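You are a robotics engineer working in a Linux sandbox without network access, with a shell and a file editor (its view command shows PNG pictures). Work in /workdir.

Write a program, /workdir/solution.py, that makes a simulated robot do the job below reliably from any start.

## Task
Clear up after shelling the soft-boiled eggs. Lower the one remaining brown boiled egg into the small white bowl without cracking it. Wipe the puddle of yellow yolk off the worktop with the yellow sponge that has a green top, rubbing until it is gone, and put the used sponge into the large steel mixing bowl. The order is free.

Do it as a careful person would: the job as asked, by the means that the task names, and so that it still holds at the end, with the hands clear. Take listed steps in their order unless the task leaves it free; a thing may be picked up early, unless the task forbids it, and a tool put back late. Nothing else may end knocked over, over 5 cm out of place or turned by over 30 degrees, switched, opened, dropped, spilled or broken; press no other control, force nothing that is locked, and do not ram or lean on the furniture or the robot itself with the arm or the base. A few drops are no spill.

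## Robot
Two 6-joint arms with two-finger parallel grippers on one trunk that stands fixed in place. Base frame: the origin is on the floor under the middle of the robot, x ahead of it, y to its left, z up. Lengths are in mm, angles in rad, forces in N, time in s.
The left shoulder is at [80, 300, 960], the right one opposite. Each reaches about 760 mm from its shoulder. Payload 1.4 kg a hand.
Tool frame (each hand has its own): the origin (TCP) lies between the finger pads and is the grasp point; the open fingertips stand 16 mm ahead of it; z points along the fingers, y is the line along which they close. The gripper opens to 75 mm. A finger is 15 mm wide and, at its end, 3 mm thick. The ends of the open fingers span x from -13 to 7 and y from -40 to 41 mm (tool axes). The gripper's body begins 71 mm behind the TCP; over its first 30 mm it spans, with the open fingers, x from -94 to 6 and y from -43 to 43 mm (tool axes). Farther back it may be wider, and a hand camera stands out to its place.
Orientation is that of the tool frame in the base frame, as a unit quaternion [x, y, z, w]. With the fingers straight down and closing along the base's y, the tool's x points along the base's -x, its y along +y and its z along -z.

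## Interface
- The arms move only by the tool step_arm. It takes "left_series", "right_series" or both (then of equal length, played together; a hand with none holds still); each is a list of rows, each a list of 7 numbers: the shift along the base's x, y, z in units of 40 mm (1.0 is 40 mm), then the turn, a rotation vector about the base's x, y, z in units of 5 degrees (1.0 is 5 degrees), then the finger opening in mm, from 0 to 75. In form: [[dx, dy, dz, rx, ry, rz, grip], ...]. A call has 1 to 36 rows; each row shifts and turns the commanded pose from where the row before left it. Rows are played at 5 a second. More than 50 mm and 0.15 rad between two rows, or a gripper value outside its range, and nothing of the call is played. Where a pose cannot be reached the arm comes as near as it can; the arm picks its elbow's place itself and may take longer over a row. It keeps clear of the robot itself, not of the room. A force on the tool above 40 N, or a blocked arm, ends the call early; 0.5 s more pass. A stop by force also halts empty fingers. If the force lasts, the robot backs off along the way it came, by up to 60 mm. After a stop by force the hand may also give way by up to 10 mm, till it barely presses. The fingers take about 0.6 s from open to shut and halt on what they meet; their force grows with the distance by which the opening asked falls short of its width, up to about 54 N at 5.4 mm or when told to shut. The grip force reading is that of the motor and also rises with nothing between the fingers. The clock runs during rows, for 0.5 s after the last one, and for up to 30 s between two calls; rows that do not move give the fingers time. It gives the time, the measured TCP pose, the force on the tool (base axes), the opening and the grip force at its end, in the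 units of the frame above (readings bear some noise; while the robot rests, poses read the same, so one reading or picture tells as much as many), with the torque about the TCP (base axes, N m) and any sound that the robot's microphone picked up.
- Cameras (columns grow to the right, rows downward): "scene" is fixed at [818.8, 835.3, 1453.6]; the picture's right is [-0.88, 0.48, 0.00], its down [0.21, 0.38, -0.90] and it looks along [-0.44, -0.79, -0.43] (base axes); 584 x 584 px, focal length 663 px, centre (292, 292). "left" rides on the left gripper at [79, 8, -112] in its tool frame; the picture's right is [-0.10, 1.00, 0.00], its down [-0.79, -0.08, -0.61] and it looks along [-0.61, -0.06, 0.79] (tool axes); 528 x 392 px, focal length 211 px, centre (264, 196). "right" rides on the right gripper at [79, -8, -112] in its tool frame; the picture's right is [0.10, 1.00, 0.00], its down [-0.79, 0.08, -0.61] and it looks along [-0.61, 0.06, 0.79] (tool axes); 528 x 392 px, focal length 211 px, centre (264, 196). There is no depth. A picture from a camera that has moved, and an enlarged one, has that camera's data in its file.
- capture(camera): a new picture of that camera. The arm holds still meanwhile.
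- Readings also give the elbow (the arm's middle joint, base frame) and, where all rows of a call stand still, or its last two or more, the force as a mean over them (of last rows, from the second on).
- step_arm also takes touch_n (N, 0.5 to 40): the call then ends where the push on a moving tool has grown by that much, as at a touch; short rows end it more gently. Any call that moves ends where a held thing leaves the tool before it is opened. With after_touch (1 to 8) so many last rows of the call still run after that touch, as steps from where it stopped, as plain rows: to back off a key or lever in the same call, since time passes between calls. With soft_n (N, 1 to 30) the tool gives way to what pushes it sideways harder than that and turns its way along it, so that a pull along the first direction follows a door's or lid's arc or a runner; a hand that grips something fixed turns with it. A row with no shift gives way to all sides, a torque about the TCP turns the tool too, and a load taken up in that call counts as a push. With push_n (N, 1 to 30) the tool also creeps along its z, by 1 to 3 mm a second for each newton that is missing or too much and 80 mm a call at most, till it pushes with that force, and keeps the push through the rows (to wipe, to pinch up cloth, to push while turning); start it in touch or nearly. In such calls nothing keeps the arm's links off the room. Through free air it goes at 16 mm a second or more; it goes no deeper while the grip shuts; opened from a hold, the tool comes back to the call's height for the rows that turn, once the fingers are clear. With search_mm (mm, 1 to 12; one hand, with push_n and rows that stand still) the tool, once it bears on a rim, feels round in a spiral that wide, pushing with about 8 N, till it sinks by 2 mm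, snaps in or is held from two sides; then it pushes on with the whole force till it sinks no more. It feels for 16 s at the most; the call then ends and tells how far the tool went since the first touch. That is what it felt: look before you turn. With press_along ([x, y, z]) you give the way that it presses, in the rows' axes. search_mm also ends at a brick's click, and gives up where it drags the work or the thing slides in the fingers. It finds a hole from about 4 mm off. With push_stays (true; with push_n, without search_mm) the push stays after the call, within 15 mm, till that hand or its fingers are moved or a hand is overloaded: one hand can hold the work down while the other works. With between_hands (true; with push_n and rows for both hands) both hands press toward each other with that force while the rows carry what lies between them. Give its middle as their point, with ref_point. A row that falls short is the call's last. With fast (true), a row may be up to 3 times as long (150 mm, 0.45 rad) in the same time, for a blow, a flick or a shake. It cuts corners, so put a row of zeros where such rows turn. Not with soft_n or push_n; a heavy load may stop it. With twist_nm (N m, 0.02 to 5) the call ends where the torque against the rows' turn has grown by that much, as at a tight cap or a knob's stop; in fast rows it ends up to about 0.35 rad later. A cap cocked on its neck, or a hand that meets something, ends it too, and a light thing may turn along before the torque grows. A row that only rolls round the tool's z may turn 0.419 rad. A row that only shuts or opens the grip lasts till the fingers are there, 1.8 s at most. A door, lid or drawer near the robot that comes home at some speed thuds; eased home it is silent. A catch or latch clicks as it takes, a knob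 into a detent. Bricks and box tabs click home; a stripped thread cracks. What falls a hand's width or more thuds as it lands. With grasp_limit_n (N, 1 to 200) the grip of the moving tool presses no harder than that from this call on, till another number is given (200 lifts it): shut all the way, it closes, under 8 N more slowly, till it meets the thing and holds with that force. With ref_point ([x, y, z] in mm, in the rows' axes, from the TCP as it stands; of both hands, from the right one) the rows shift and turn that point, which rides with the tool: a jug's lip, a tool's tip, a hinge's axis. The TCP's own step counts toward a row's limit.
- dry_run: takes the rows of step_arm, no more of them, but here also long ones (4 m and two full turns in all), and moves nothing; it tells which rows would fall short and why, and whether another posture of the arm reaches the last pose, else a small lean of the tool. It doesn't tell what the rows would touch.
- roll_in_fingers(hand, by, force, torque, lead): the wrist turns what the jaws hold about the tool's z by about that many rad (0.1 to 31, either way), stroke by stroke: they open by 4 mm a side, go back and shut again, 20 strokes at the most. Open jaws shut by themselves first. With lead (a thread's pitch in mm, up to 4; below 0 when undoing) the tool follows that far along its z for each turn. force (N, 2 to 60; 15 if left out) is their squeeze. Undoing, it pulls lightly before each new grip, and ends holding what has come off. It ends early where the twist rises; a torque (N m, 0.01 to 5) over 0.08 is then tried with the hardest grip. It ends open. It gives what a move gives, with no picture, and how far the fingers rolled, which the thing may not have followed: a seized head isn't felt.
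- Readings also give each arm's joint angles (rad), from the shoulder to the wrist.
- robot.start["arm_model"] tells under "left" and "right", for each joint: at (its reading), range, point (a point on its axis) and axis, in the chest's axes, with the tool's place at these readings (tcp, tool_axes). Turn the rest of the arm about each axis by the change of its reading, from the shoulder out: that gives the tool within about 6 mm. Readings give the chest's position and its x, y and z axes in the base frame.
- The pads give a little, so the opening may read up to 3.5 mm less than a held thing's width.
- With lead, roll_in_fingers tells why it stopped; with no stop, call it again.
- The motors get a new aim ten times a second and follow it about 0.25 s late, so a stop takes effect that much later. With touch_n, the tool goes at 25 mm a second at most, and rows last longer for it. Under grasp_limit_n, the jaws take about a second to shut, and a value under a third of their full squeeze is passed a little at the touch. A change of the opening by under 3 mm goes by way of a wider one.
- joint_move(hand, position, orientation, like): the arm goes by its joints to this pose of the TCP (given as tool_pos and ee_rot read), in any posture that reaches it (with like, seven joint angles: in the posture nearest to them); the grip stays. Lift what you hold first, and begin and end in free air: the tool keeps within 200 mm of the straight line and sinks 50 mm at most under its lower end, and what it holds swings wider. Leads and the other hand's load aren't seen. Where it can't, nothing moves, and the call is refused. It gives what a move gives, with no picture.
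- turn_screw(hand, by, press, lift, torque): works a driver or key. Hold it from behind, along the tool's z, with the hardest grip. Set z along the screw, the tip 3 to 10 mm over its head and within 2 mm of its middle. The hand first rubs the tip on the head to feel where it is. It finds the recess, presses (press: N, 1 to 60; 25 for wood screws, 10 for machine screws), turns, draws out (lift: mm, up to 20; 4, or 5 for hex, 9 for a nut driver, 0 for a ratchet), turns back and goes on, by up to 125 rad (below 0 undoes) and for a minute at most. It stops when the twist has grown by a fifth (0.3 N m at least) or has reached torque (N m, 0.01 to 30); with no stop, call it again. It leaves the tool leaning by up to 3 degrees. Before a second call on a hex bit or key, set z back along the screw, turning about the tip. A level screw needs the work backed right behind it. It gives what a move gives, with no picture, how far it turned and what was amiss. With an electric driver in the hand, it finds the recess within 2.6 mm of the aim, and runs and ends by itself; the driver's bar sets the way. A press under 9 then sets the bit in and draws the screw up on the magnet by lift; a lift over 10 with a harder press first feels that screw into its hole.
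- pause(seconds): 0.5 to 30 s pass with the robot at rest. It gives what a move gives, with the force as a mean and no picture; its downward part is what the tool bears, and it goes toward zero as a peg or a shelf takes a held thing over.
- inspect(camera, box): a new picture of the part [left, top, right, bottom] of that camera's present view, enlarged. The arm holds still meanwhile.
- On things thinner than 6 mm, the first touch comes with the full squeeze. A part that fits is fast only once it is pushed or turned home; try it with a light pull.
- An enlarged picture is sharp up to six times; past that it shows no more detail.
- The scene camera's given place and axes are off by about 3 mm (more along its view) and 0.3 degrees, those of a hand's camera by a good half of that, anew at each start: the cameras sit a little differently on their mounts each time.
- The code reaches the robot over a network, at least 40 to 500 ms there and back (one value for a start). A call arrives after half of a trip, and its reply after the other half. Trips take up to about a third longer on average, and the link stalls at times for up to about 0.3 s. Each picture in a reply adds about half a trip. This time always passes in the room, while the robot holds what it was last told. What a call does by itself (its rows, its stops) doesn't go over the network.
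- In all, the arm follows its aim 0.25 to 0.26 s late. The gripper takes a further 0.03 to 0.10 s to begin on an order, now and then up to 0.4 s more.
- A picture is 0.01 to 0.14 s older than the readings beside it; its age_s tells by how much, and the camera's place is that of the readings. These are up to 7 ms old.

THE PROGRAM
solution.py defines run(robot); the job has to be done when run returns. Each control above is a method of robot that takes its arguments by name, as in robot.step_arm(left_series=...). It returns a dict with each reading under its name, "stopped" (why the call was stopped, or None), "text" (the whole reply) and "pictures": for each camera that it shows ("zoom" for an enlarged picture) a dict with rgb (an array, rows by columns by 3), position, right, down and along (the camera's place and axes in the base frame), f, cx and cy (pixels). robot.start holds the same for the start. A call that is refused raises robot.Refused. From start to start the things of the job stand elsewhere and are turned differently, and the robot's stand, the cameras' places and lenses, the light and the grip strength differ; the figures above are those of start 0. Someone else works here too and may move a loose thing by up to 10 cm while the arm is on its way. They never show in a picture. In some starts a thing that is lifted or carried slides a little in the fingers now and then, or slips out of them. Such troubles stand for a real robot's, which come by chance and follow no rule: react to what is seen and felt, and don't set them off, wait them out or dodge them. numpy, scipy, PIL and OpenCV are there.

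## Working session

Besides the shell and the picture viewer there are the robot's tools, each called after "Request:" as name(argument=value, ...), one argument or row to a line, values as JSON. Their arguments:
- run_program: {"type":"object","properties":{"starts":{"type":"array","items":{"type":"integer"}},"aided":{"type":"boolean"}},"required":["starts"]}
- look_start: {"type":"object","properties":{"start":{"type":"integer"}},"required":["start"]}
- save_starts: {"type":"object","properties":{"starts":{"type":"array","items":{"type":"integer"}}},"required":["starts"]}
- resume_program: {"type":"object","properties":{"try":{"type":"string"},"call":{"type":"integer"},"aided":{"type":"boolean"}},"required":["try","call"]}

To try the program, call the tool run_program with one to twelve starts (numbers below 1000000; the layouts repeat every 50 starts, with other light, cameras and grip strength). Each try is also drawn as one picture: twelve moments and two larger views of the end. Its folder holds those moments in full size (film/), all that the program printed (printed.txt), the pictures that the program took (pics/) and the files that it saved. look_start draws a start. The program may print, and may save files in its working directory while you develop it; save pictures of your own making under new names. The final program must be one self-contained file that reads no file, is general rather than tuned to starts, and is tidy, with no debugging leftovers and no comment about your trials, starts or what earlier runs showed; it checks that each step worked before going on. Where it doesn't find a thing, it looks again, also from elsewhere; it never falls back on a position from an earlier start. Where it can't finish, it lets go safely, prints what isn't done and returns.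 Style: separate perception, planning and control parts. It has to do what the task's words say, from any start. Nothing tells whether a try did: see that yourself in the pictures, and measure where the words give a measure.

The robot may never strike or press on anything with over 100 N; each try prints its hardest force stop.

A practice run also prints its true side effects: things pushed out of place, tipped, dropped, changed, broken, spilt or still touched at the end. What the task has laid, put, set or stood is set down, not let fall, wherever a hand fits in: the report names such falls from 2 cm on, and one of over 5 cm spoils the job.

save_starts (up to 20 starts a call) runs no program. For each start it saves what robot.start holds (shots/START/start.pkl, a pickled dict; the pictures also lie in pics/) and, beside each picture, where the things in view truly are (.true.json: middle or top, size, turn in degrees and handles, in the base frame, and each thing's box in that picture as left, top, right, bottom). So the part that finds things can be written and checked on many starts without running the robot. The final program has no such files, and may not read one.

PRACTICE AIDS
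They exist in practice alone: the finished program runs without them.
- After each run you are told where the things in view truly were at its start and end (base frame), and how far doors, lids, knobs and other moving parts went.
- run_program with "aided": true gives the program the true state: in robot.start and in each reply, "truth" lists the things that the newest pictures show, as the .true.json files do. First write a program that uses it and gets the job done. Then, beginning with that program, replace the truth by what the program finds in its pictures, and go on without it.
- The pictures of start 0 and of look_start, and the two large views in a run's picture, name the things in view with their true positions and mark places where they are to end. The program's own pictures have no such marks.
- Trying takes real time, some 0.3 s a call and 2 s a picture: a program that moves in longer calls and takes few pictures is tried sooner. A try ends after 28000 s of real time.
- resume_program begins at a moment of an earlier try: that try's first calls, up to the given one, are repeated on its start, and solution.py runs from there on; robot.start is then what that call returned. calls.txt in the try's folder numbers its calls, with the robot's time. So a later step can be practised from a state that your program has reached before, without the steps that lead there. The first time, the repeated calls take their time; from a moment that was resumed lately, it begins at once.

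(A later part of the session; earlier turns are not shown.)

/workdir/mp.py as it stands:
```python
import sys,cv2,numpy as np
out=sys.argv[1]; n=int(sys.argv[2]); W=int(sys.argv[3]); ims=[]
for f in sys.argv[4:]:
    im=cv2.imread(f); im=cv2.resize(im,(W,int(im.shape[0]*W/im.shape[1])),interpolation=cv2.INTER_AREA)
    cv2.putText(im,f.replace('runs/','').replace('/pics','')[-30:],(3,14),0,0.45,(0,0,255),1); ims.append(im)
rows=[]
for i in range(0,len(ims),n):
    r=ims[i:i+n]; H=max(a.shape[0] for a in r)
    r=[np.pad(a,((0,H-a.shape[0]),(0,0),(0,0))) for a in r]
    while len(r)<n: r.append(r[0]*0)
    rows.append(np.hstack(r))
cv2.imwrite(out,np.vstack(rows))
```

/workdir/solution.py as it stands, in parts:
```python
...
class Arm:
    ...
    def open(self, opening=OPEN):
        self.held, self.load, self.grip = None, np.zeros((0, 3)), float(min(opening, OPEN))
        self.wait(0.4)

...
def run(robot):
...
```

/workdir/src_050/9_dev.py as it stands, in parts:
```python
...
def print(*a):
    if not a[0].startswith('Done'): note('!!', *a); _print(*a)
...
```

View /workdir/m.png

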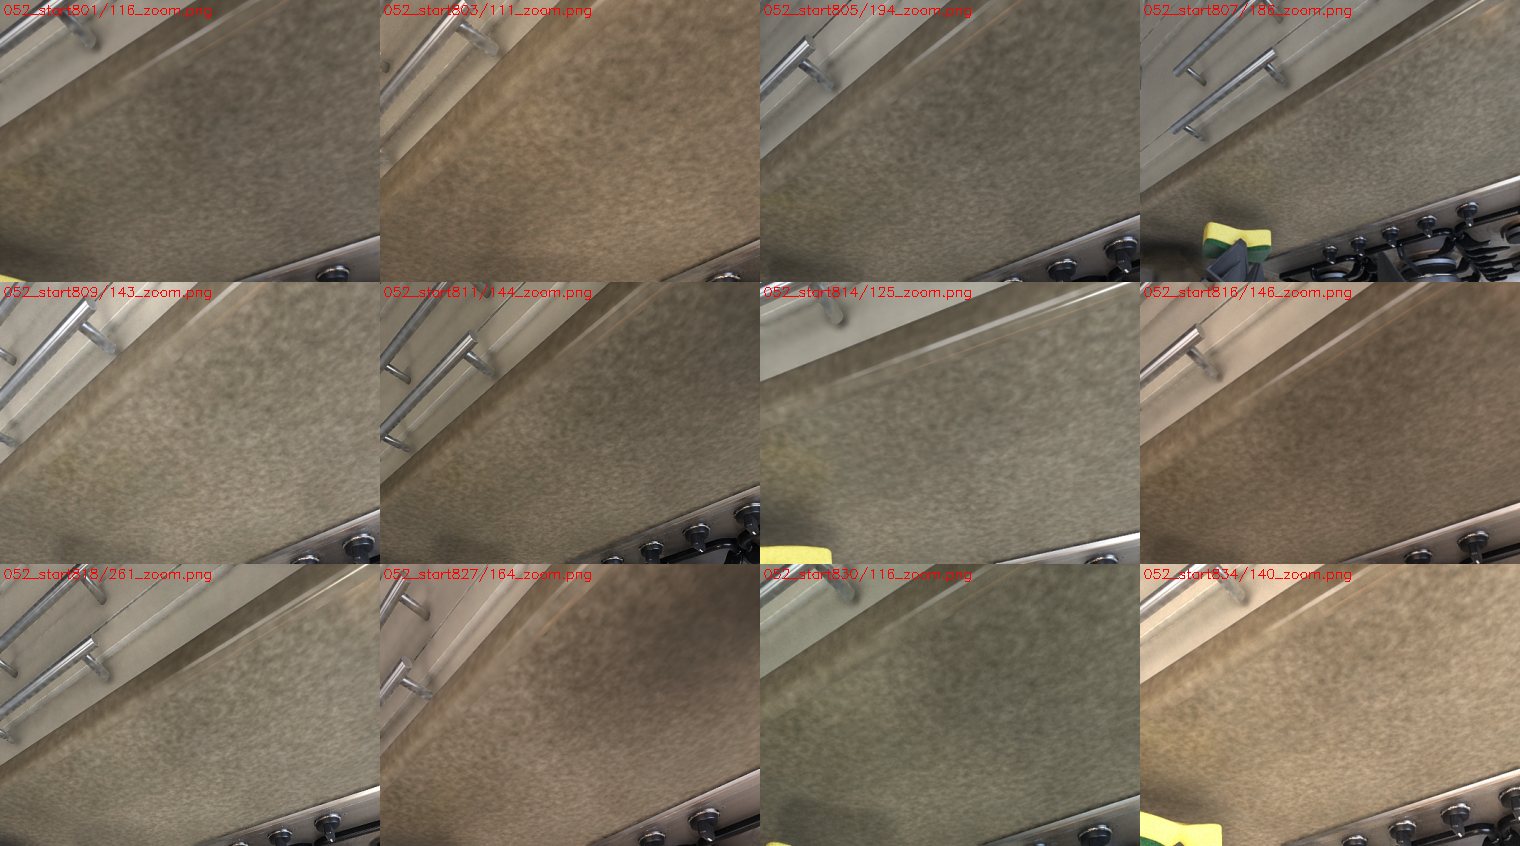

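View /workdir/m2.png

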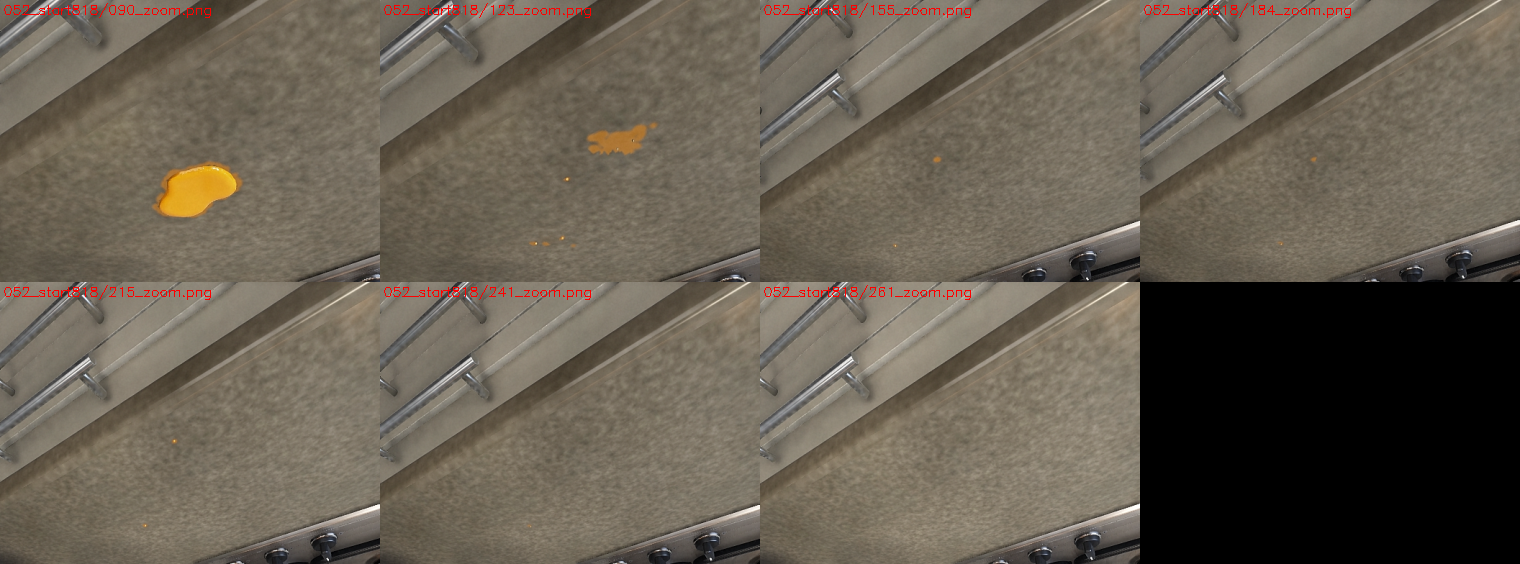

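Request:
run_program(
  starts=[40,41,42,43,44,45,46,47,48,49],
)

```text
start 40: the program ran to its end; ended at 343 s after 146 calls; force stops 0; side effects: none; picture: runs/053_start40/film.png
truly, at the start (base frame, mm): boiled egg middle [560.0, 187.0, 920.0], turned -70.0 degrees; cereal bowl middle [591.0, 421.0, 934.0], turned -5.0 degrees; sponge middle [552.0, -172.0, 916.0]; steel mixing bowl middle [548.0, -374.0, 950.0], turned -6.0 degrees; back left burner knob middle [769.0, 147.0, 916.0], turned to 0.0 degrees (shut 0.0, open 150.0); front left burner knob middle [769.0, 81.0, 916.0], turned to 0.0 degrees (shut 0.0, open 150.0); top narrow unit drawer middle [790.0, 475.0, 778.0], slid to 0.0 (shut 0.0, open 660.0)
truly, at the end (base frame, mm): boiled egg middle [604.0, 415.0, 928.0], turned 85.0 degrees; cereal bowl middle [591.0, 421.0, 934.0], turned -5.0 degrees; sponge middle [545.0, -374.0, 924.0]; steel mixing bowl middle [548.0, -374.0, 950.0], turned -5.0 degrees
truly, parts that move: back left burner knob turns from 0 (shut) to 150 (open) degrees: 0 at the start, 0 to 0 on the way, 0 at the end; front left burner knob turns from 0 (shut) to 150 (open) degrees: 0 at the start, 0 to 0 on the way, 0 at the end; top narrow unit drawer slides from 0 (shut) to 660 (open) mm: 0 at the start, 0 to 0 on the way, 0 at the end; middle burner knob turns from 0 (shut) to 150 (open) degrees: 0 at the start, 0 to 0 on the way, 0 at the end; front right burner knob turns from 0 (shut) to 150 (open) degrees: 0 at the start, 0 to 0 on the way, 0 at the end; back right burner knob turns from 0 (shut) to 150 (open) degrees: 0 at the start, 0 to 0 on the way, 0 at the end; top wide unit pan drawer slides from 0 (shut) to 660 (open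) mm: 0 at the start, 0 to 0 on the way, 0 at the end; second narrow unit drawer slides from 0 (shut) to 660 (open) mm: 0 at the start, 0 to 0 on the way, 0 at the end
Done: lowering the egg whole into the white bowl
Done: wiping up the yolk
Done: putting the sponge into the steel bowl

start 41: the program ran to its end; ended at 220 s after 102 calls; force stops 0; side effects: none; picture: runs/053_start41/film.png
truly, at the start (base frame, mm): boiled egg middle [560.0, 187.0, 920.0], turned -70.0 degrees; cereal bowl middle [621.0, 384.0, 934.0], turned -75.0 degrees; sponge middle [647.0, -62.0, 916.0]; steel mixing bowl middle [615.0, -367.0, 950.0], turned 9.0 degrees; back left burner knob middle [769.0, 147.0, 916.0], turned to 0.0 degrees (shut 0.0, open 150.0); back right burner knob middle [769.0, -117.0, 916.0], turned to 0.0 degrees (shut 0.0, open 150.0); front left burner knob middle [769.0, 81.0, 916.0], turned to 0.0 degrees (shut 0.0, open 150.0); top narrow unit drawer middle [790.0, 475.0, 778.0], slid to 0.0 (shut 0.0, open 660.0)
truly, at the end (base frame, mm): boiled egg middle [637.0, 388.0, 928.0], turned 0.0 degrees; cereal bowl middle [621.0, 384.0, 934.0], turned -75.0 degrees; sponge middle [604.0, -367.0, 927.0]; steel mixing bowl middle [615.0, -367.0, 950.0], turned 9.0 degrees
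truly, parts that move: back left burner knob turns from 0 (shut) to 150 (open) degrees: 0 at the start, 0 to 0 on the way, 0 at the end; back right burner knob turns from 0 (shut) to 150 (open) degrees: 0 at the start, 0 to 0 on the way, 0 at the end; front left burner knob turns from 0 (shut) to 150 (open) degrees: 0 at the start, 0 to 0 on the way, 0 at the end; top narrow unit drawer slides from 0 (shut) to 660 (open) mm: 0 at the start, 0 to 0 on the way, 0 at the end; middle burner knob turns from 0 (shut) to 150 (open) degrees: 0 at the start, 0 to 0 on the way, 0 at the end; front right burner knob turns from 0 (shut) to 150 (open) degrees: 0 at the start, 0 to 0 on the way, 0 at the end; top wide unit pan drawer slides from 0 (shut) to 660 (open) mm: 0 at the start, 0 to 0 on the way, 0 at the end
Done: lowering the egg whole into the white bowl
Done: wiping up the yolk
Done: putting the sponge into the steel bowl

start 42: the program ran to its end; ended at 420 s after 154 calls; force stops 0; side effects: none; picture: runs/053_start42/film.png
truly, at the start (base frame, mm): boiled egg middle [610.0, 137.0, 920.0], turned -70.0 degrees; cereal bowl middle [703.0, 352.0, 934.0], turned -180.0 degrees; sponge middle [569.0, -126.0, 916.0]; steel mixing bowl middle [594.0, -381.0, 950.0], turned -3.0 degrees; back right burner knob middle [819.0, -167.0, 916.0], turned to 0.0 degrees (shut 0.0, open 150.0)
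truly, at the end (base frame, mm): boiled egg middle [593.0, 275.0, 928.0], turned 13.0 degrees; cereal bowl middle [602.0, 277.0, 934.0], turned -170.0 degrees; sponge middle [587.0, -383.0, 926.0]; steel mixing bowl middle [594.0, -381.0, 950.0], turned -3.0 degrees
truly, parts that move: back right burner knob turns from 0 (shut) to 150 (open) degrees: 0 at the start, 0 to 0 on the way, 0 at the end; top narrow unit drawer slides from 0 (shut) to 660 (open) mm: 0 at the start, 0 to 0 on the way, 0 at the end; back left burner knob turns from 0 (shut) to 150 (open) degrees: 0 at the start, 0 to 0 on the way, 0 at the end; front left burner knob turns from 0 (shut) to 150 (open) degrees: 0 at the start, 0 to 0 on the way, 0 at the end; second narrow unit drawer slides from 0 (shut) to 660 (open) mm: 0 at the start, 0 to 0 on the way, 0 at the end; middle burner knob turns from 0 (shut) to 150 (open) degrees: 0 at the start, 0 to 0 on the way, 0 at the end; front right burner knob turns from 0 (shut) to 150 (open) degrees: 0 at the start, 0 to 0 on the way, 0 at the end; top wide unit pan drawer slides from 0 (shut) to 660 (open) mm: 0 at the start, 0 to 0 on the way, 0 at the end
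Done: lowering the egg whole into the white bowl
Done: wiping up the yolk
Done: putting the sponge into the steel bowl

start 43: the program ran to its end; ended at 249 s after 120 calls; force stops 0; side effects: none; picture: runs/053_start43/film.png
truly, at the start (base frame, mm): boiled egg middle [560.0, 187.0, 920.0], turned -70.0 degrees; cereal bowl middle [530.0, 365.0, 934.0], turned -113.0 degrees; sponge middle [638.0, -85.0, 916.0]; steel mixing bowl middle [609.0, -401.0, 950.0], turned 169.0 degrees; back right burner knob middle [769.0, -117.0, 916.0], turned to 0.0 degrees (shut 0.0, open 150.0)
truly, at the end (base frame, mm): boiled egg middle [534.0, 366.0, 928.0], turned -16.0 degrees; cereal bowl middle [530.0, 365.0, 934.0], turned -113.0 degrees; sponge middle [603.0, -403.0, 925.0]; steel mixing bowl middle [609.0, -401.0, 950.0], turned 169.0 degrees
truly, parts that move: back right burner knob turns from 0 (shut) to 150 (open) degrees: 0 at the start, 0 to 0 on the way, 0 at the end; back left burner knob turns from 0 (shut) to 150 (open) degrees: 0 at the start, 0 to 0 on the way, 0 at the end; front left burner knob turns from 0 (shut) to 150 (open) degrees: 0 at the start, 0 to 0 on the way, 0 at the end; middle burner knob turns from 0 (shut) to 150 (open) degrees: 0 at the start, 0 to 0 on the way, 0 at the end; front right burner knob turns from 0 (shut) to 150 (open) degrees: 0 at the start, 0 to 0 on the way, 0 at the end; top narrow unit drawer slides from 0 (shut) to 660 (open) mm: 0 at the start, 0 to 0 on the way, 0 at the end; top wide unit pan drawer slides from 0 (shut) to 660 (open) mm: 0 at the start, 0 to 0 on the way, 0 at the end; second narrow unit drawer slides from 0 (shut) to 660 (open) mm: 0 at the start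, 0 to 0 on the way, 0 at the end
Done: lowering the egg whole into the white bowl
Done: wiping up the yolk
Done: putting the sponge into the steel bowl

start 44: the program ran to its end; ended at 324 s after 141 calls; force stops 0; side effects: none; picture: runs/053_start44/film.png
truly, at the start (base frame, mm): boiled egg middle [560.0, 87.0, 920.0], turned -70.0 degrees; cereal bowl middle [578.0, 284.0, 934.0], turned -111.0 degrees; sponge middle [614.0, -181.0, 916.0]; steel mixing bowl middle [548.0, -368.0, 950.0], turned 178.0 degrees; top narrow unit drawer middle [790.0, 375.0, 778.0], slid to 0.0 (shut 0.0, open 660.0); back left burner knob middle [769.0, 47.0, 916.0], turned to 0.0 degrees (shut 0.0, open 150.0)
truly, at the end (base frame, mm): boiled egg middle [582.0, 287.0, 928.0], turned -16.0 degrees; cereal bowl middle [578.0, 284.0, 934.0], turned -111.0 degrees; sponge middle [544.0, -368.0, 925.0]; steel mixing bowl middle [548.0, -368.0, 950.0], turned 178.0 degrees
truly, parts that move: top narrow unit drawer slides from 0 (shut) to 660 (open) mm: 0 at the start, 0 to 0 on the way, 0 at the end; back left burner knob turns from 0 (shut) to 150 (open) degrees: 0 at the start, 0 to 0 on the way, 0 at the end; front left burner knob turns from 0 (shut) to 150 (open) degrees: 0 at the start, 0 to 0 on the way, 0 at the end; middle burner knob turns from 0 (shut) to 150 (open) degrees: 0 at the start, 0 to 0 on the way, 0 at the end; front right burner knob turns from 0 (shut) to 150 (open) degrees: 0 at the start, 0 to 0 on the way, 0 at the end; back right burner knob turns from 0 (shut) to 150 (open) degrees: 0 at the start, 0 to 0 on the way, 0 at the end; top wide unit pan drawer slides from 0 (shut) to 660 (open) mm: 0 at the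 start, 0 to 0 on the way, 0 at the end; second narrow unit drawer slides from 0 (shut) to 660 (open) mm: 0 at the start, 0 to 0 on the way, 0 at the end
Done: lowering the egg whole into the white bowl
Done: wiping up the yolk
Done: putting the sponge into the steel bowl

start 45: the program ran to its end; ended at 368 s after 147 calls; force stops 0; side effects: none; picture: runs/053_start45/film.png
truly, at the start (base frame, mm): boiled egg middle [610.0, 137.0, 920.0], turned -70.0 degrees; cereal bowl middle [668.0, 324.0, 934.0], turned 50.0 degrees; sponge middle [546.0, -137.0, 916.0]; steel mixing bowl middle [606.0, -352.0, 950.0], turned -112.0 degrees; back right burner knob middle [819.0, -167.0, 916.0], turned to 0.0 degrees (shut 0.0, open 150.0)
truly, at the end (base frame, mm): boiled egg middle [689.0, 328.0, 929.0], turned -15.0 degrees; cereal bowl middle [671.0, 324.0, 934.0], turned 50.0 degrees; sponge middle [603.0, -355.0, 924.0]; steel mixing bowl middle [606.0, -352.0, 950.0], turned -112.0 degrees
truly, parts that move: back right burner knob turns from 0 (shut) to 150 (open) degrees: 0 at the start, 0 to 0 on the way, 0 at the end; back left burner knob turns from 0 (shut) to 150 (open) degrees: 0 at the start, 0 to 0 on the way, 0 at the end; front left burner knob turns from 0 (shut) to 150 (open) degrees: 0 at the start, 0 to 0 on the way, 0 at the end; middle burner knob turns from 0 (shut) to 150 (open) degrees: 0 at the start, 0 to 0 on the way, 0 at the end; front right burner knob turns from 0 (shut) to 150 (open) degrees: 0 at the start, 0 to 0 on the way, 0 at the end; top narrow unit drawer slides from 0 (shut) to 660 (open) mm: 0 at the start, 0 to 0 on the way, 0 at the end; top wide unit pan drawer slides from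 0 (shut) to 660 (open) mm: 0 at the start, 0 to 0 on the way, 0 at the end; second narrow unit drawer slides from 0 (shut) to 660 (open) mm: 0 at the start, 0 to 0 on the way, 0 at the end
Done: lowering the egg whole into the white bowl
Done: wiping up the yolk
Done: putting the sponge into the steel bowl

start 46: the program ran to its end; ended at 345 s after 146 calls; force stops 0; side effects: none; picture: runs/053_start46/film.png
truly, at the start (base frame, mm): boiled egg middle [460.0, 187.0, 920.0], turned -70.0 degrees; cereal bowl middle [527.0, 454.0, 934.0], turned 150.0 degrees; sponge middle [549.0, -49.0, 916.0]; steel mixing bowl middle [460.0, -343.0, 950.0], turned -102.0 degrees; back left burner knob middle [669.0, 147.0, 916.0], turned to 0.0 degrees (shut 0.0, open 150.0); front left burner knob middle [669.0, 81.0, 916.0], turned to 0.0 degrees (shut 0.0, open 150.0)
truly, at the end (base frame, mm): boiled egg middle [536.0, 445.0, 928.0], turned 97.0 degrees; cereal bowl middle [527.0, 454.0, 934.0], turned 150.0 degrees; sponge middle [457.0, -343.0, 924.0]; steel mixing bowl middle [460.0, -343.0, 950.0], turned -102.0 degrees
truly, parts that move: back left burner knob turns from 0 (shut) to 150 (open) degrees: 0 at the start, 0 to 0 on the way, 0 at the end; front left burner knob turns from 0 (shut) to 150 (open) degrees: 0 at the start, 0 to 0 on the way, 0 at the end; middle burner knob turns from 0 (shut) to 150 (open) degrees: 0 at the start, 0 to 0 on the way, 0 at the end; front right burner knob turns from 0 (shut) to 150 (open) degrees: 0 at the start, 0 to 0 on the way, 0 at the end; back right burner knob turns from 0 (shut) to 150 (open) degrees: 0 at the start, 0 to 0 on the way, 0 at the end; top narrow unit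 drawer slides from 0 (shut) to 660 (open) mm: 0 at the start, 0 to 0 on the way, 0 at the end; top wide unit pan drawer slides from 0 (shut) to 660 (open) mm: 0 at the start, 0 to 0 on the way, 0 at the end; kitchen timer dial turns from 0 (shut) to 355 (open) degrees: 0 at the start, 0 to 0 on the way, 0 at the end
Done: lowering the egg whole into the white bowl
Done: wiping up the yolk
Done: putting the sponge into the steel bowl

start 47: the program ran to its end; ended at 212 s after 101 calls; force stops 0; side effects: none; picture: runs/053_start47/film.png
truly, at the start (base frame, mm): boiled egg middle [560.0, 187.0, 920.0], turned -70.0 degrees; cereal bowl middle [594.0, 367.0, 934.0], turned -163.0 degrees; sponge middle [640.0, -85.0, 916.0]; steel mixing bowl middle [542.0, -305.0, 950.0], turned -174.0 degrees; back left burner knob middle [769.0, 147.0, 916.0], turned to 0.0 degrees (shut 0.0, open 150.0); front left burner knob middle [769.0, 81.0, 916.0], turned to 0.0 degrees (shut 0.0, open 150.0); top narrow unit drawer middle [790.0, 475.0, 778.0], slid to 0.0 (shut 0.0, open 660.0)
truly, at the end (base frame, mm): boiled egg middle [601.0, 372.0, 928.0], turned -6.0 degrees; cereal bowl middle [594.0, 368.0, 934.0], turned -163.0 degrees; sponge middle [539.0, -309.0, 925.0]; steel mixing bowl middle [542.0, -305.0, 950.0], turned -174.0 degrees
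truly, parts that move: back left burner knob turns from 0 (shut) to 150 (open) degrees: 0 at the start, 0 to 0 on the way, 0 at the end; front left burner knob turns from 0 (shut) to 150 (open) degrees: 0 at the start, 0 to 0 on the way, 0 at the end; top narrow unit drawer slides from 0 (shut) to 660 (open) mm: 0 at the start, 0 to 0 on the way, 0 at the end; middle burner knob turns from 0 (shut) to 150 (open) degrees: 0 at the start, 0 to 0 on the way, 0 at the end; front right burner knob turns from 0 (shut) to 150 (open) degrees: 0 at the start, 0 to 0 on the way, 0 at the end; back right burner knob turns from 0 (shut) to 150 (open) degrees: 0 at the start, 0 to 0 on the way, 0 at the end; top wide unit pan drawer slides from 0 (shut) to 660 (open) mm: 0 at the start, 0 to 0 on the way, 0 at the end; second narrow unit drawer slides from 0 (shut) to 660 (open) mm: 0 at the start, 0 to 0 on the way, 0 at the end
Done: lowering the egg whole into the white bowl
Done: wiping up the yolk
Done: putting the sponge into the steel bowl

start 48: the program ran to its end; ended at 241 s after 109 calls; force stops 0; side effects: none; picture: runs/053_start48/film.png
truly, at the start (base frame, mm): boiled egg middle [610.0, 137.0, 920.0], turned -70.0 degrees; cereal bowl middle [614.0, 382.0, 934.0], turned 0.0 degrees; sponge middle [646.0, -171.0, 916.0]; steel mixing bowl middle [634.0, -415.0, 950.0], turned 110.0 degrees; back right burner knob middle [819.0, -167.0, 916.0], turned to 0.0 degrees (shut 0.0, open 150.0)
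truly, at the end (base frame, mm): boiled egg middle [628.0, 385.0, 928.0], turned -7.0 degrees; cereal bowl middle [614.0, 382.0, 934.0], turned 0.0 degrees; sponge middle [630.0, -414.0, 925.0]; steel mixing bowl middle [634.0, -415.0, 950.0], turned 110.0 degrees
truly, parts that move: back right burner knob turns from 0 (shut) to 150 (open) degrees: 0 at the start, 0 to 0 on the way, 0 at the end; back left burner knob turns from 0 (shut) to 150 (open) degrees: 0 at the start, 0 to 0 on the way, 0 at the end; front left burner knob turns from 0 (shut) to 150 (open) degrees: 0 at the start, 0 to 0 on the way, 0 at the end; middle burner knob turns from 0 (shut) to 150 (open) degrees: 0 at the start, 0 to 0 on the way, 0 at the end; front right burner knob turns from 0 (shut) to 150 (open) degrees: 0 at the start, 0 to 0 on the way, 0 at the end; top narrow unit drawer slides from 0 (shut) to 660 (open) mm: 0 at the start, 0 to 0 on the way, 0 at the end; top wide unit pan drawer slides from 0 (shut) to 660 (open) mm: 0 at the start, 0 to 0 on the way, 0 at the end; second narrow unit drawer slides from 0 (shut) to 660 (open) mm: 0 at the start, 0 to 0 on the way, 0 at the end
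Done: lowering the egg whole into the white bowl
Done: wiping up the yolk
Done: putting the sponge into the steel bowl

start 49: the program ran to its end; ended at 283 s after 105 calls; force stops 0; side effects: none; picture: runs/053_start49/film.png
truly, at the start (base frame, mm): boiled egg middle [560.0, 187.0, 920.0], turned -70.0 degrees; cereal bowl middle [557.0, 393.0, 934.0], turned -147.0 degrees; sponge middle [551.0, -79.0, 916.0]; steel mixing bowl middle [617.0, -383.0, 950.0], turned -80.0 degrees; back right burner knob middle [769.0, -117.0, 916.0], turned to 0.0 degrees (shut 0.0, open 150.0); front right burner knob middle [769.0, -51.0, 916.0], turned to 0.0 degrees (shut 0.0, open 150.0)
truly, at the end (base frame, mm): boiled egg middle [564.0, 396.0, 928.0], turned -7.0 degrees; cereal bowl middle [557.0, 393.0, 934.0], turned -147.0 degrees; sponge middle [615.0, -383.0, 924.0]; steel mixing bowl middle [617.0, -383.0, 950.0], turned -80.0 degrees
truly, parts that move: back right burner knob turns from 0 (shut) to 150 (open) degrees: 0 at the start, 0 to 0 on the way, 0 at the end; front right burner knob turns from 0 (shut) to 150 (open) degrees: 0 at the start, 0 to 0 on the way, 0 at the end; back left burner knob turns from 0 (shut) to 150 (open) degrees: 0 at the start, 0 to 0 on the way, 0 at the end; front left burner knob turns from 0 (shut) to 150 (open) degrees: 0 at the start, 0 to 0 on the way, 0 at the end; middle burner knob turns from 0 (shut) to 150 (open) degrees: 0 at the start, 0 to 0 on the way, 0 at the end; top narrow unit drawer slides from 0 (shut) to 660 (open) mm: 0 at the start, 0 to 0 on the way, 0 at the end; top wide unit pan drawer slides from 0 (shut) to 660 (open) mm: 0 at the start, 0 to 0 on the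 way, 0 at the end
Done: lowering the egg whole into the white bowl
Done: wiping up the yolk
Done: putting the sponge into the steel bowl
```

```bash
cd /workdir && python3 mp.py m.png 4 380 $(for d in runs/053_*; do ls $d/pics/*zoom.png | tail -1; done); ls runs/053_start42/film runs/053_start42/pics | tr '\n' ' ' | sed 's/[^ ]*json//g'; python3 mp.py m2.png 4 400 $(for d in runs/053_*; do ls $d/film/*.png | tail -1; done); python3 mp.py m3.png 6 270 $(ls runs/053_start42/pics/*_left.png runs/053_start42/pics/*_scene.png | sort | head -24)
```

```text
runs/053_start42/film: 00_0s.png 01_21s.png 02_47s.png 03_65s.png 04_95s.png 05_127s.png 06_149s.png 07_182s.png 08_232s.png 09_278s.png 10_357s.png 11_420s.png  runs/053_start42/pics:  000_left.png  000_right.png  000_scene.png  007_scene.png  010_left.png  014_left.png  033_left.png  036_scene.png  037_left.png  039_scene.png  040_left.png  042_left.png  045_left.png  047_left.png  052_left.png  056_left.png  058_left.png  071_left.png  074_scene.png  075_scene.png  077_right.png  081_left.png  085_scene.png  086_right.png  088_scene.png  089_right.png  091_right.png  093_right.png  104_scene.png  105_left.png  106_zoom.png  135_scene.png  136_left.png  137_zoom.png  165_scene.png  166_left.png  167_zoom.png  170_right.png  172_right.png  185_right.png 
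```

View /workdir/m.png

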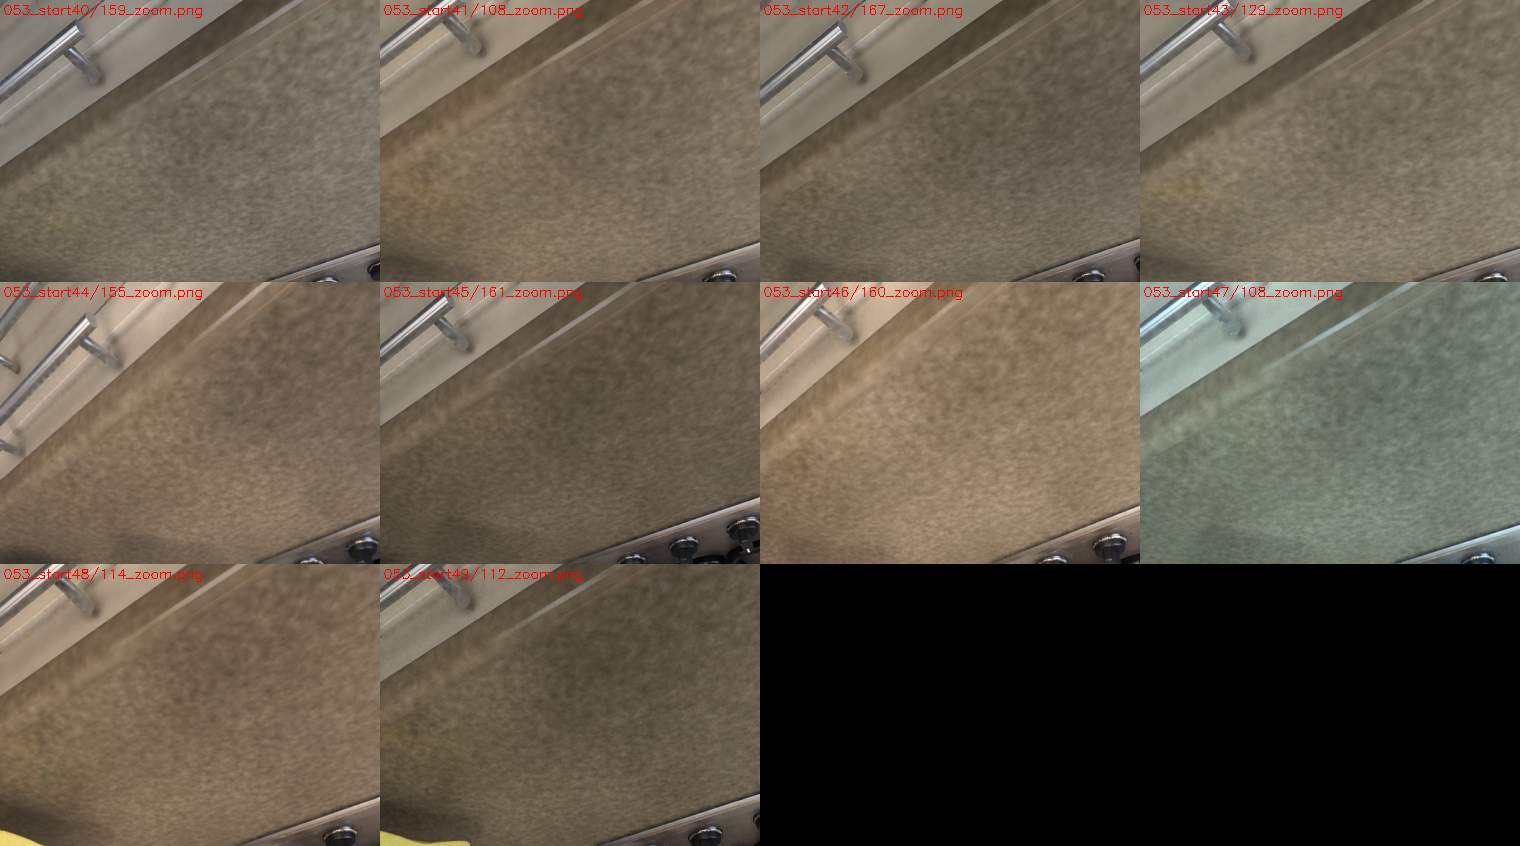

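View /workdir/m2.png

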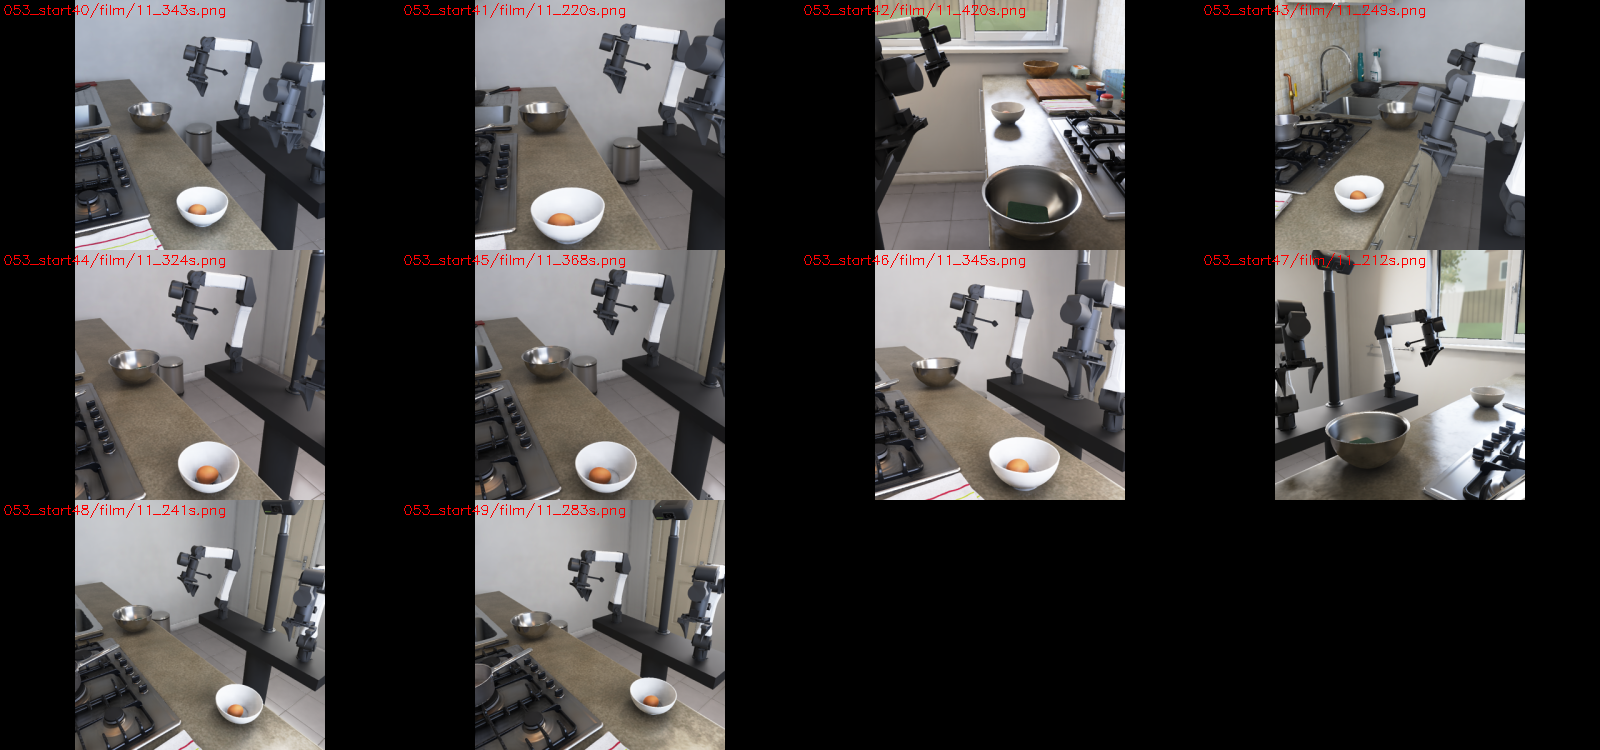

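View /workdir/m3.png

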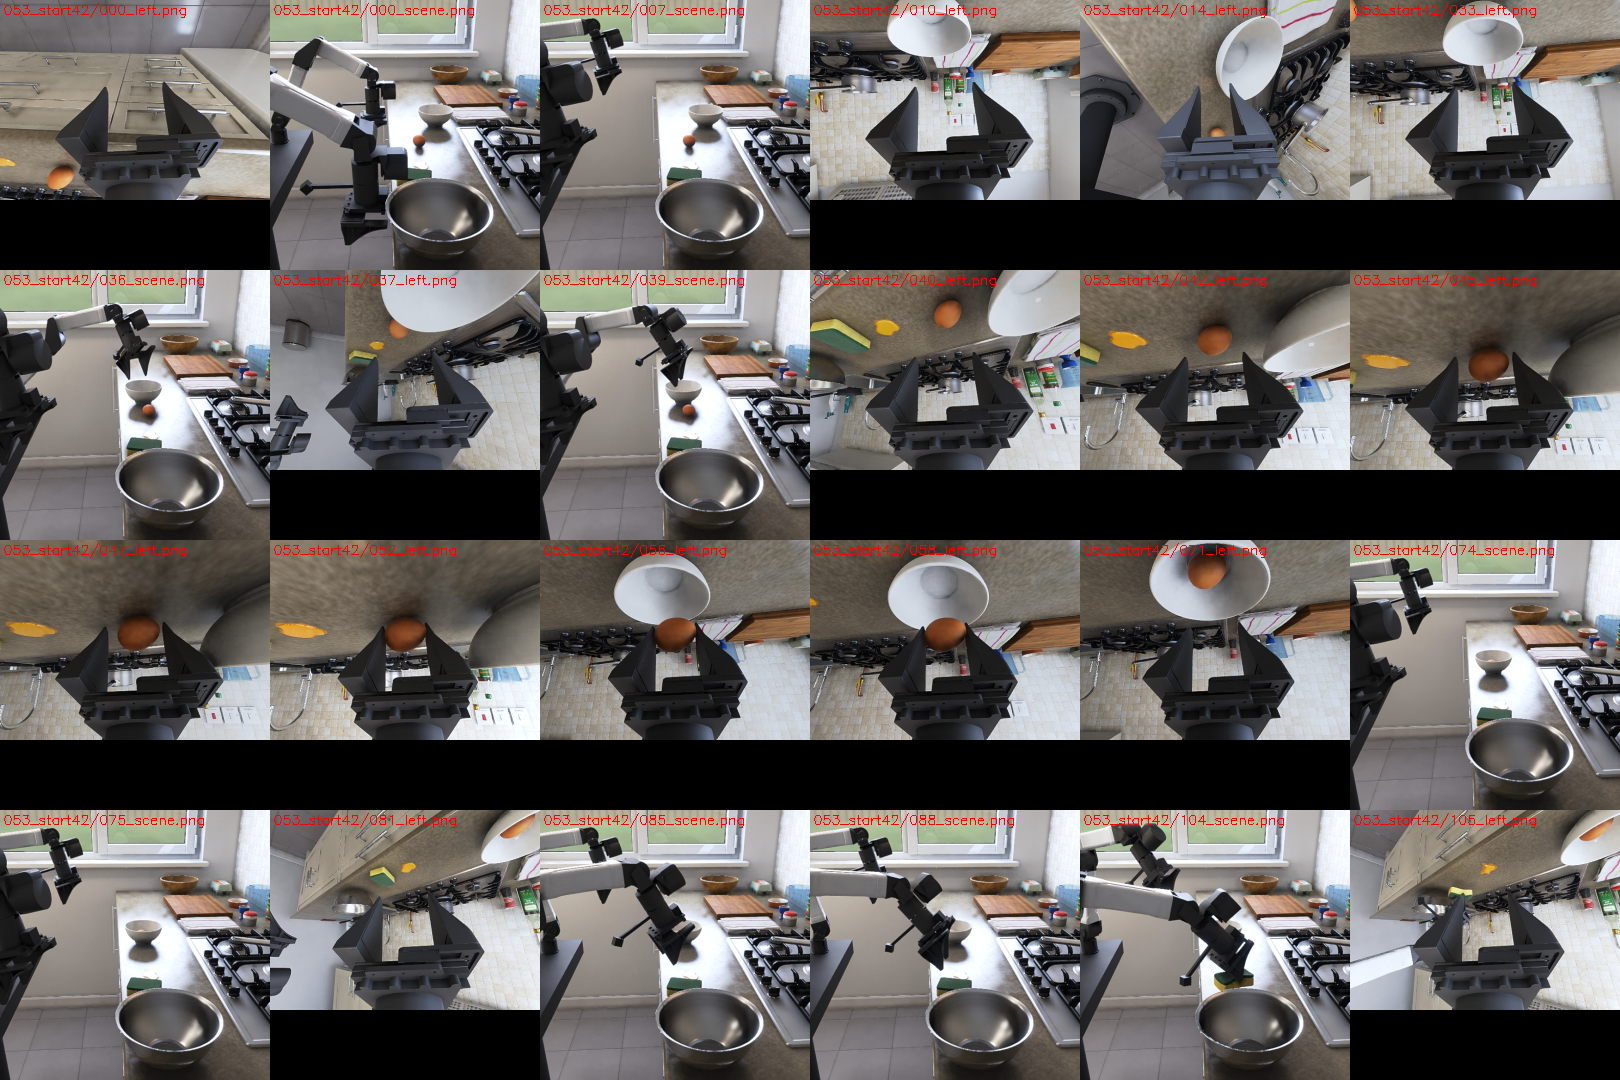

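```bash
cd /workdir && python3 - <<'EOF'
import glob,subprocess,os
fs=[]
for d in sorted(glob.glob('runs/053_*')):
    P=sorted(glob.glob(d+'/pics/*.png'))
    r=[p for p in P if p.endswith('_right.png') and not os.path.basename(p).startswith('000')]
    l=[p for p in P if p.endswith('_left.png') and p<r[0]]
    fs+= [l[-1], r[-1]]
subprocess.run(['python3','mp.py','m.png','6','270']+fs)
from PIL import Image
ims=[Image.open(sorted(glob.glob(f'runs/053_start{s}/film/*.png'))[-1]) for s in (40,41,43,48)]
w,h=ims[0].size; print(w,h)
o=Image.new('RGB',(4*400,400))
for i,im in enumerate(ims): o.paste(im.crop(((w-h)//2,int(h*.3),(w-h)//2+int(h*.7),h)).resize((400,400),Image.LANCZOS),(400*i,0))
o.save('m2.png')
EOF
cmp solution.py final_v3.py && echo same; cat runs/05[23]_*/printed.txt | sort | uniq -c
```

```text
640 400
same
     22 Done: lowering the egg whole into the white bowl
     22 Done: putting the sponge into the steel bowl
     22 Done: wiping up the yolk
```

View /workdir/m.png

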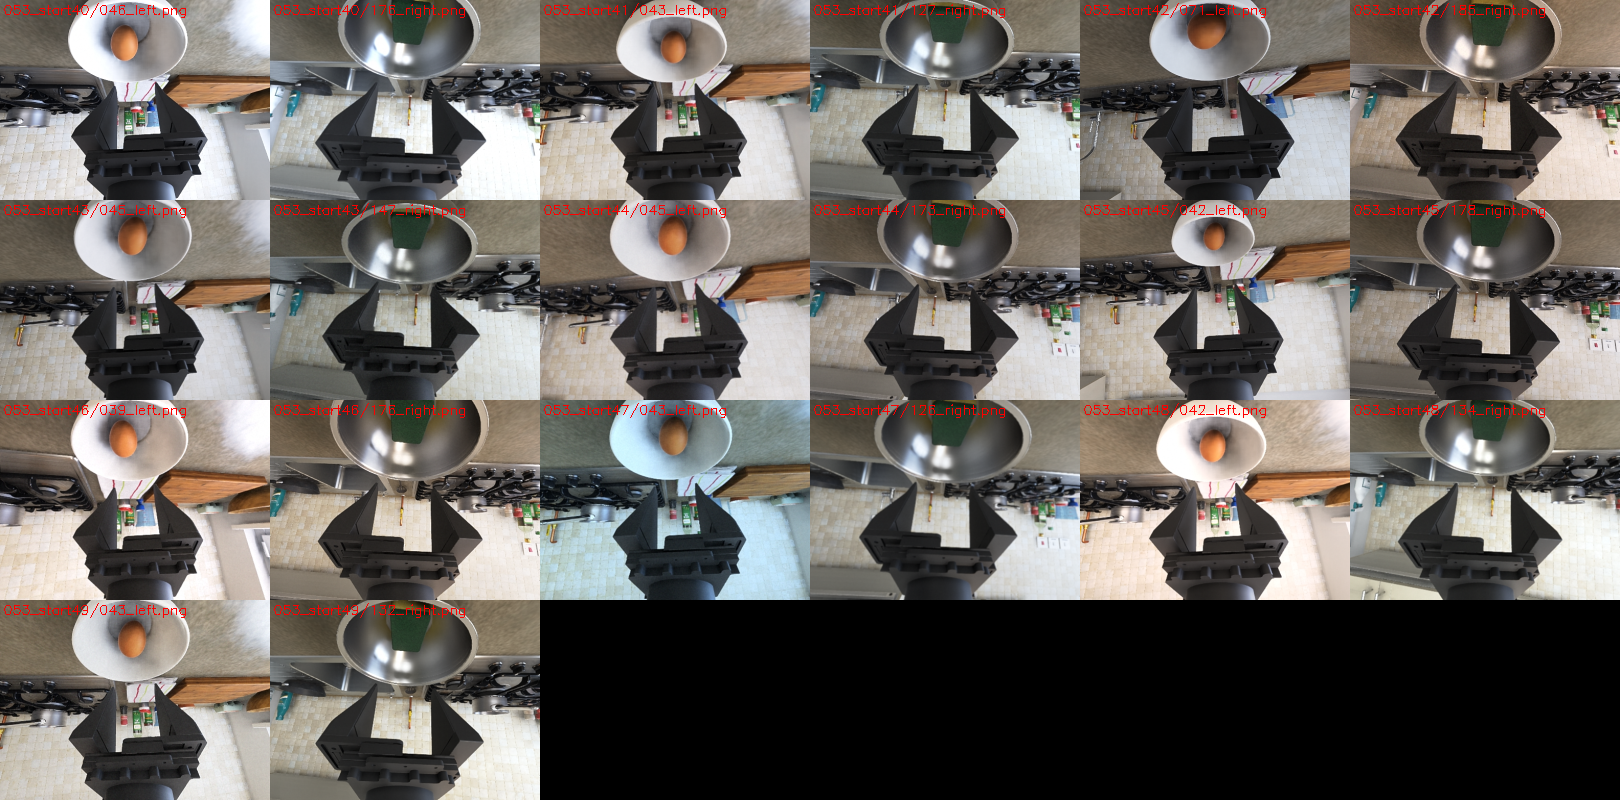

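View /workdir/m2.png

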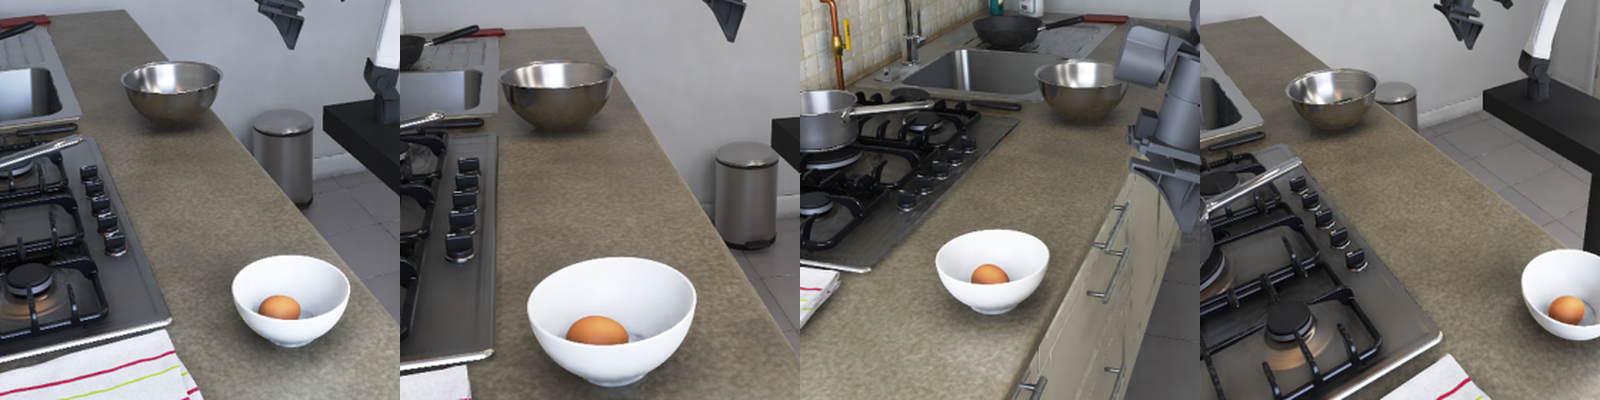

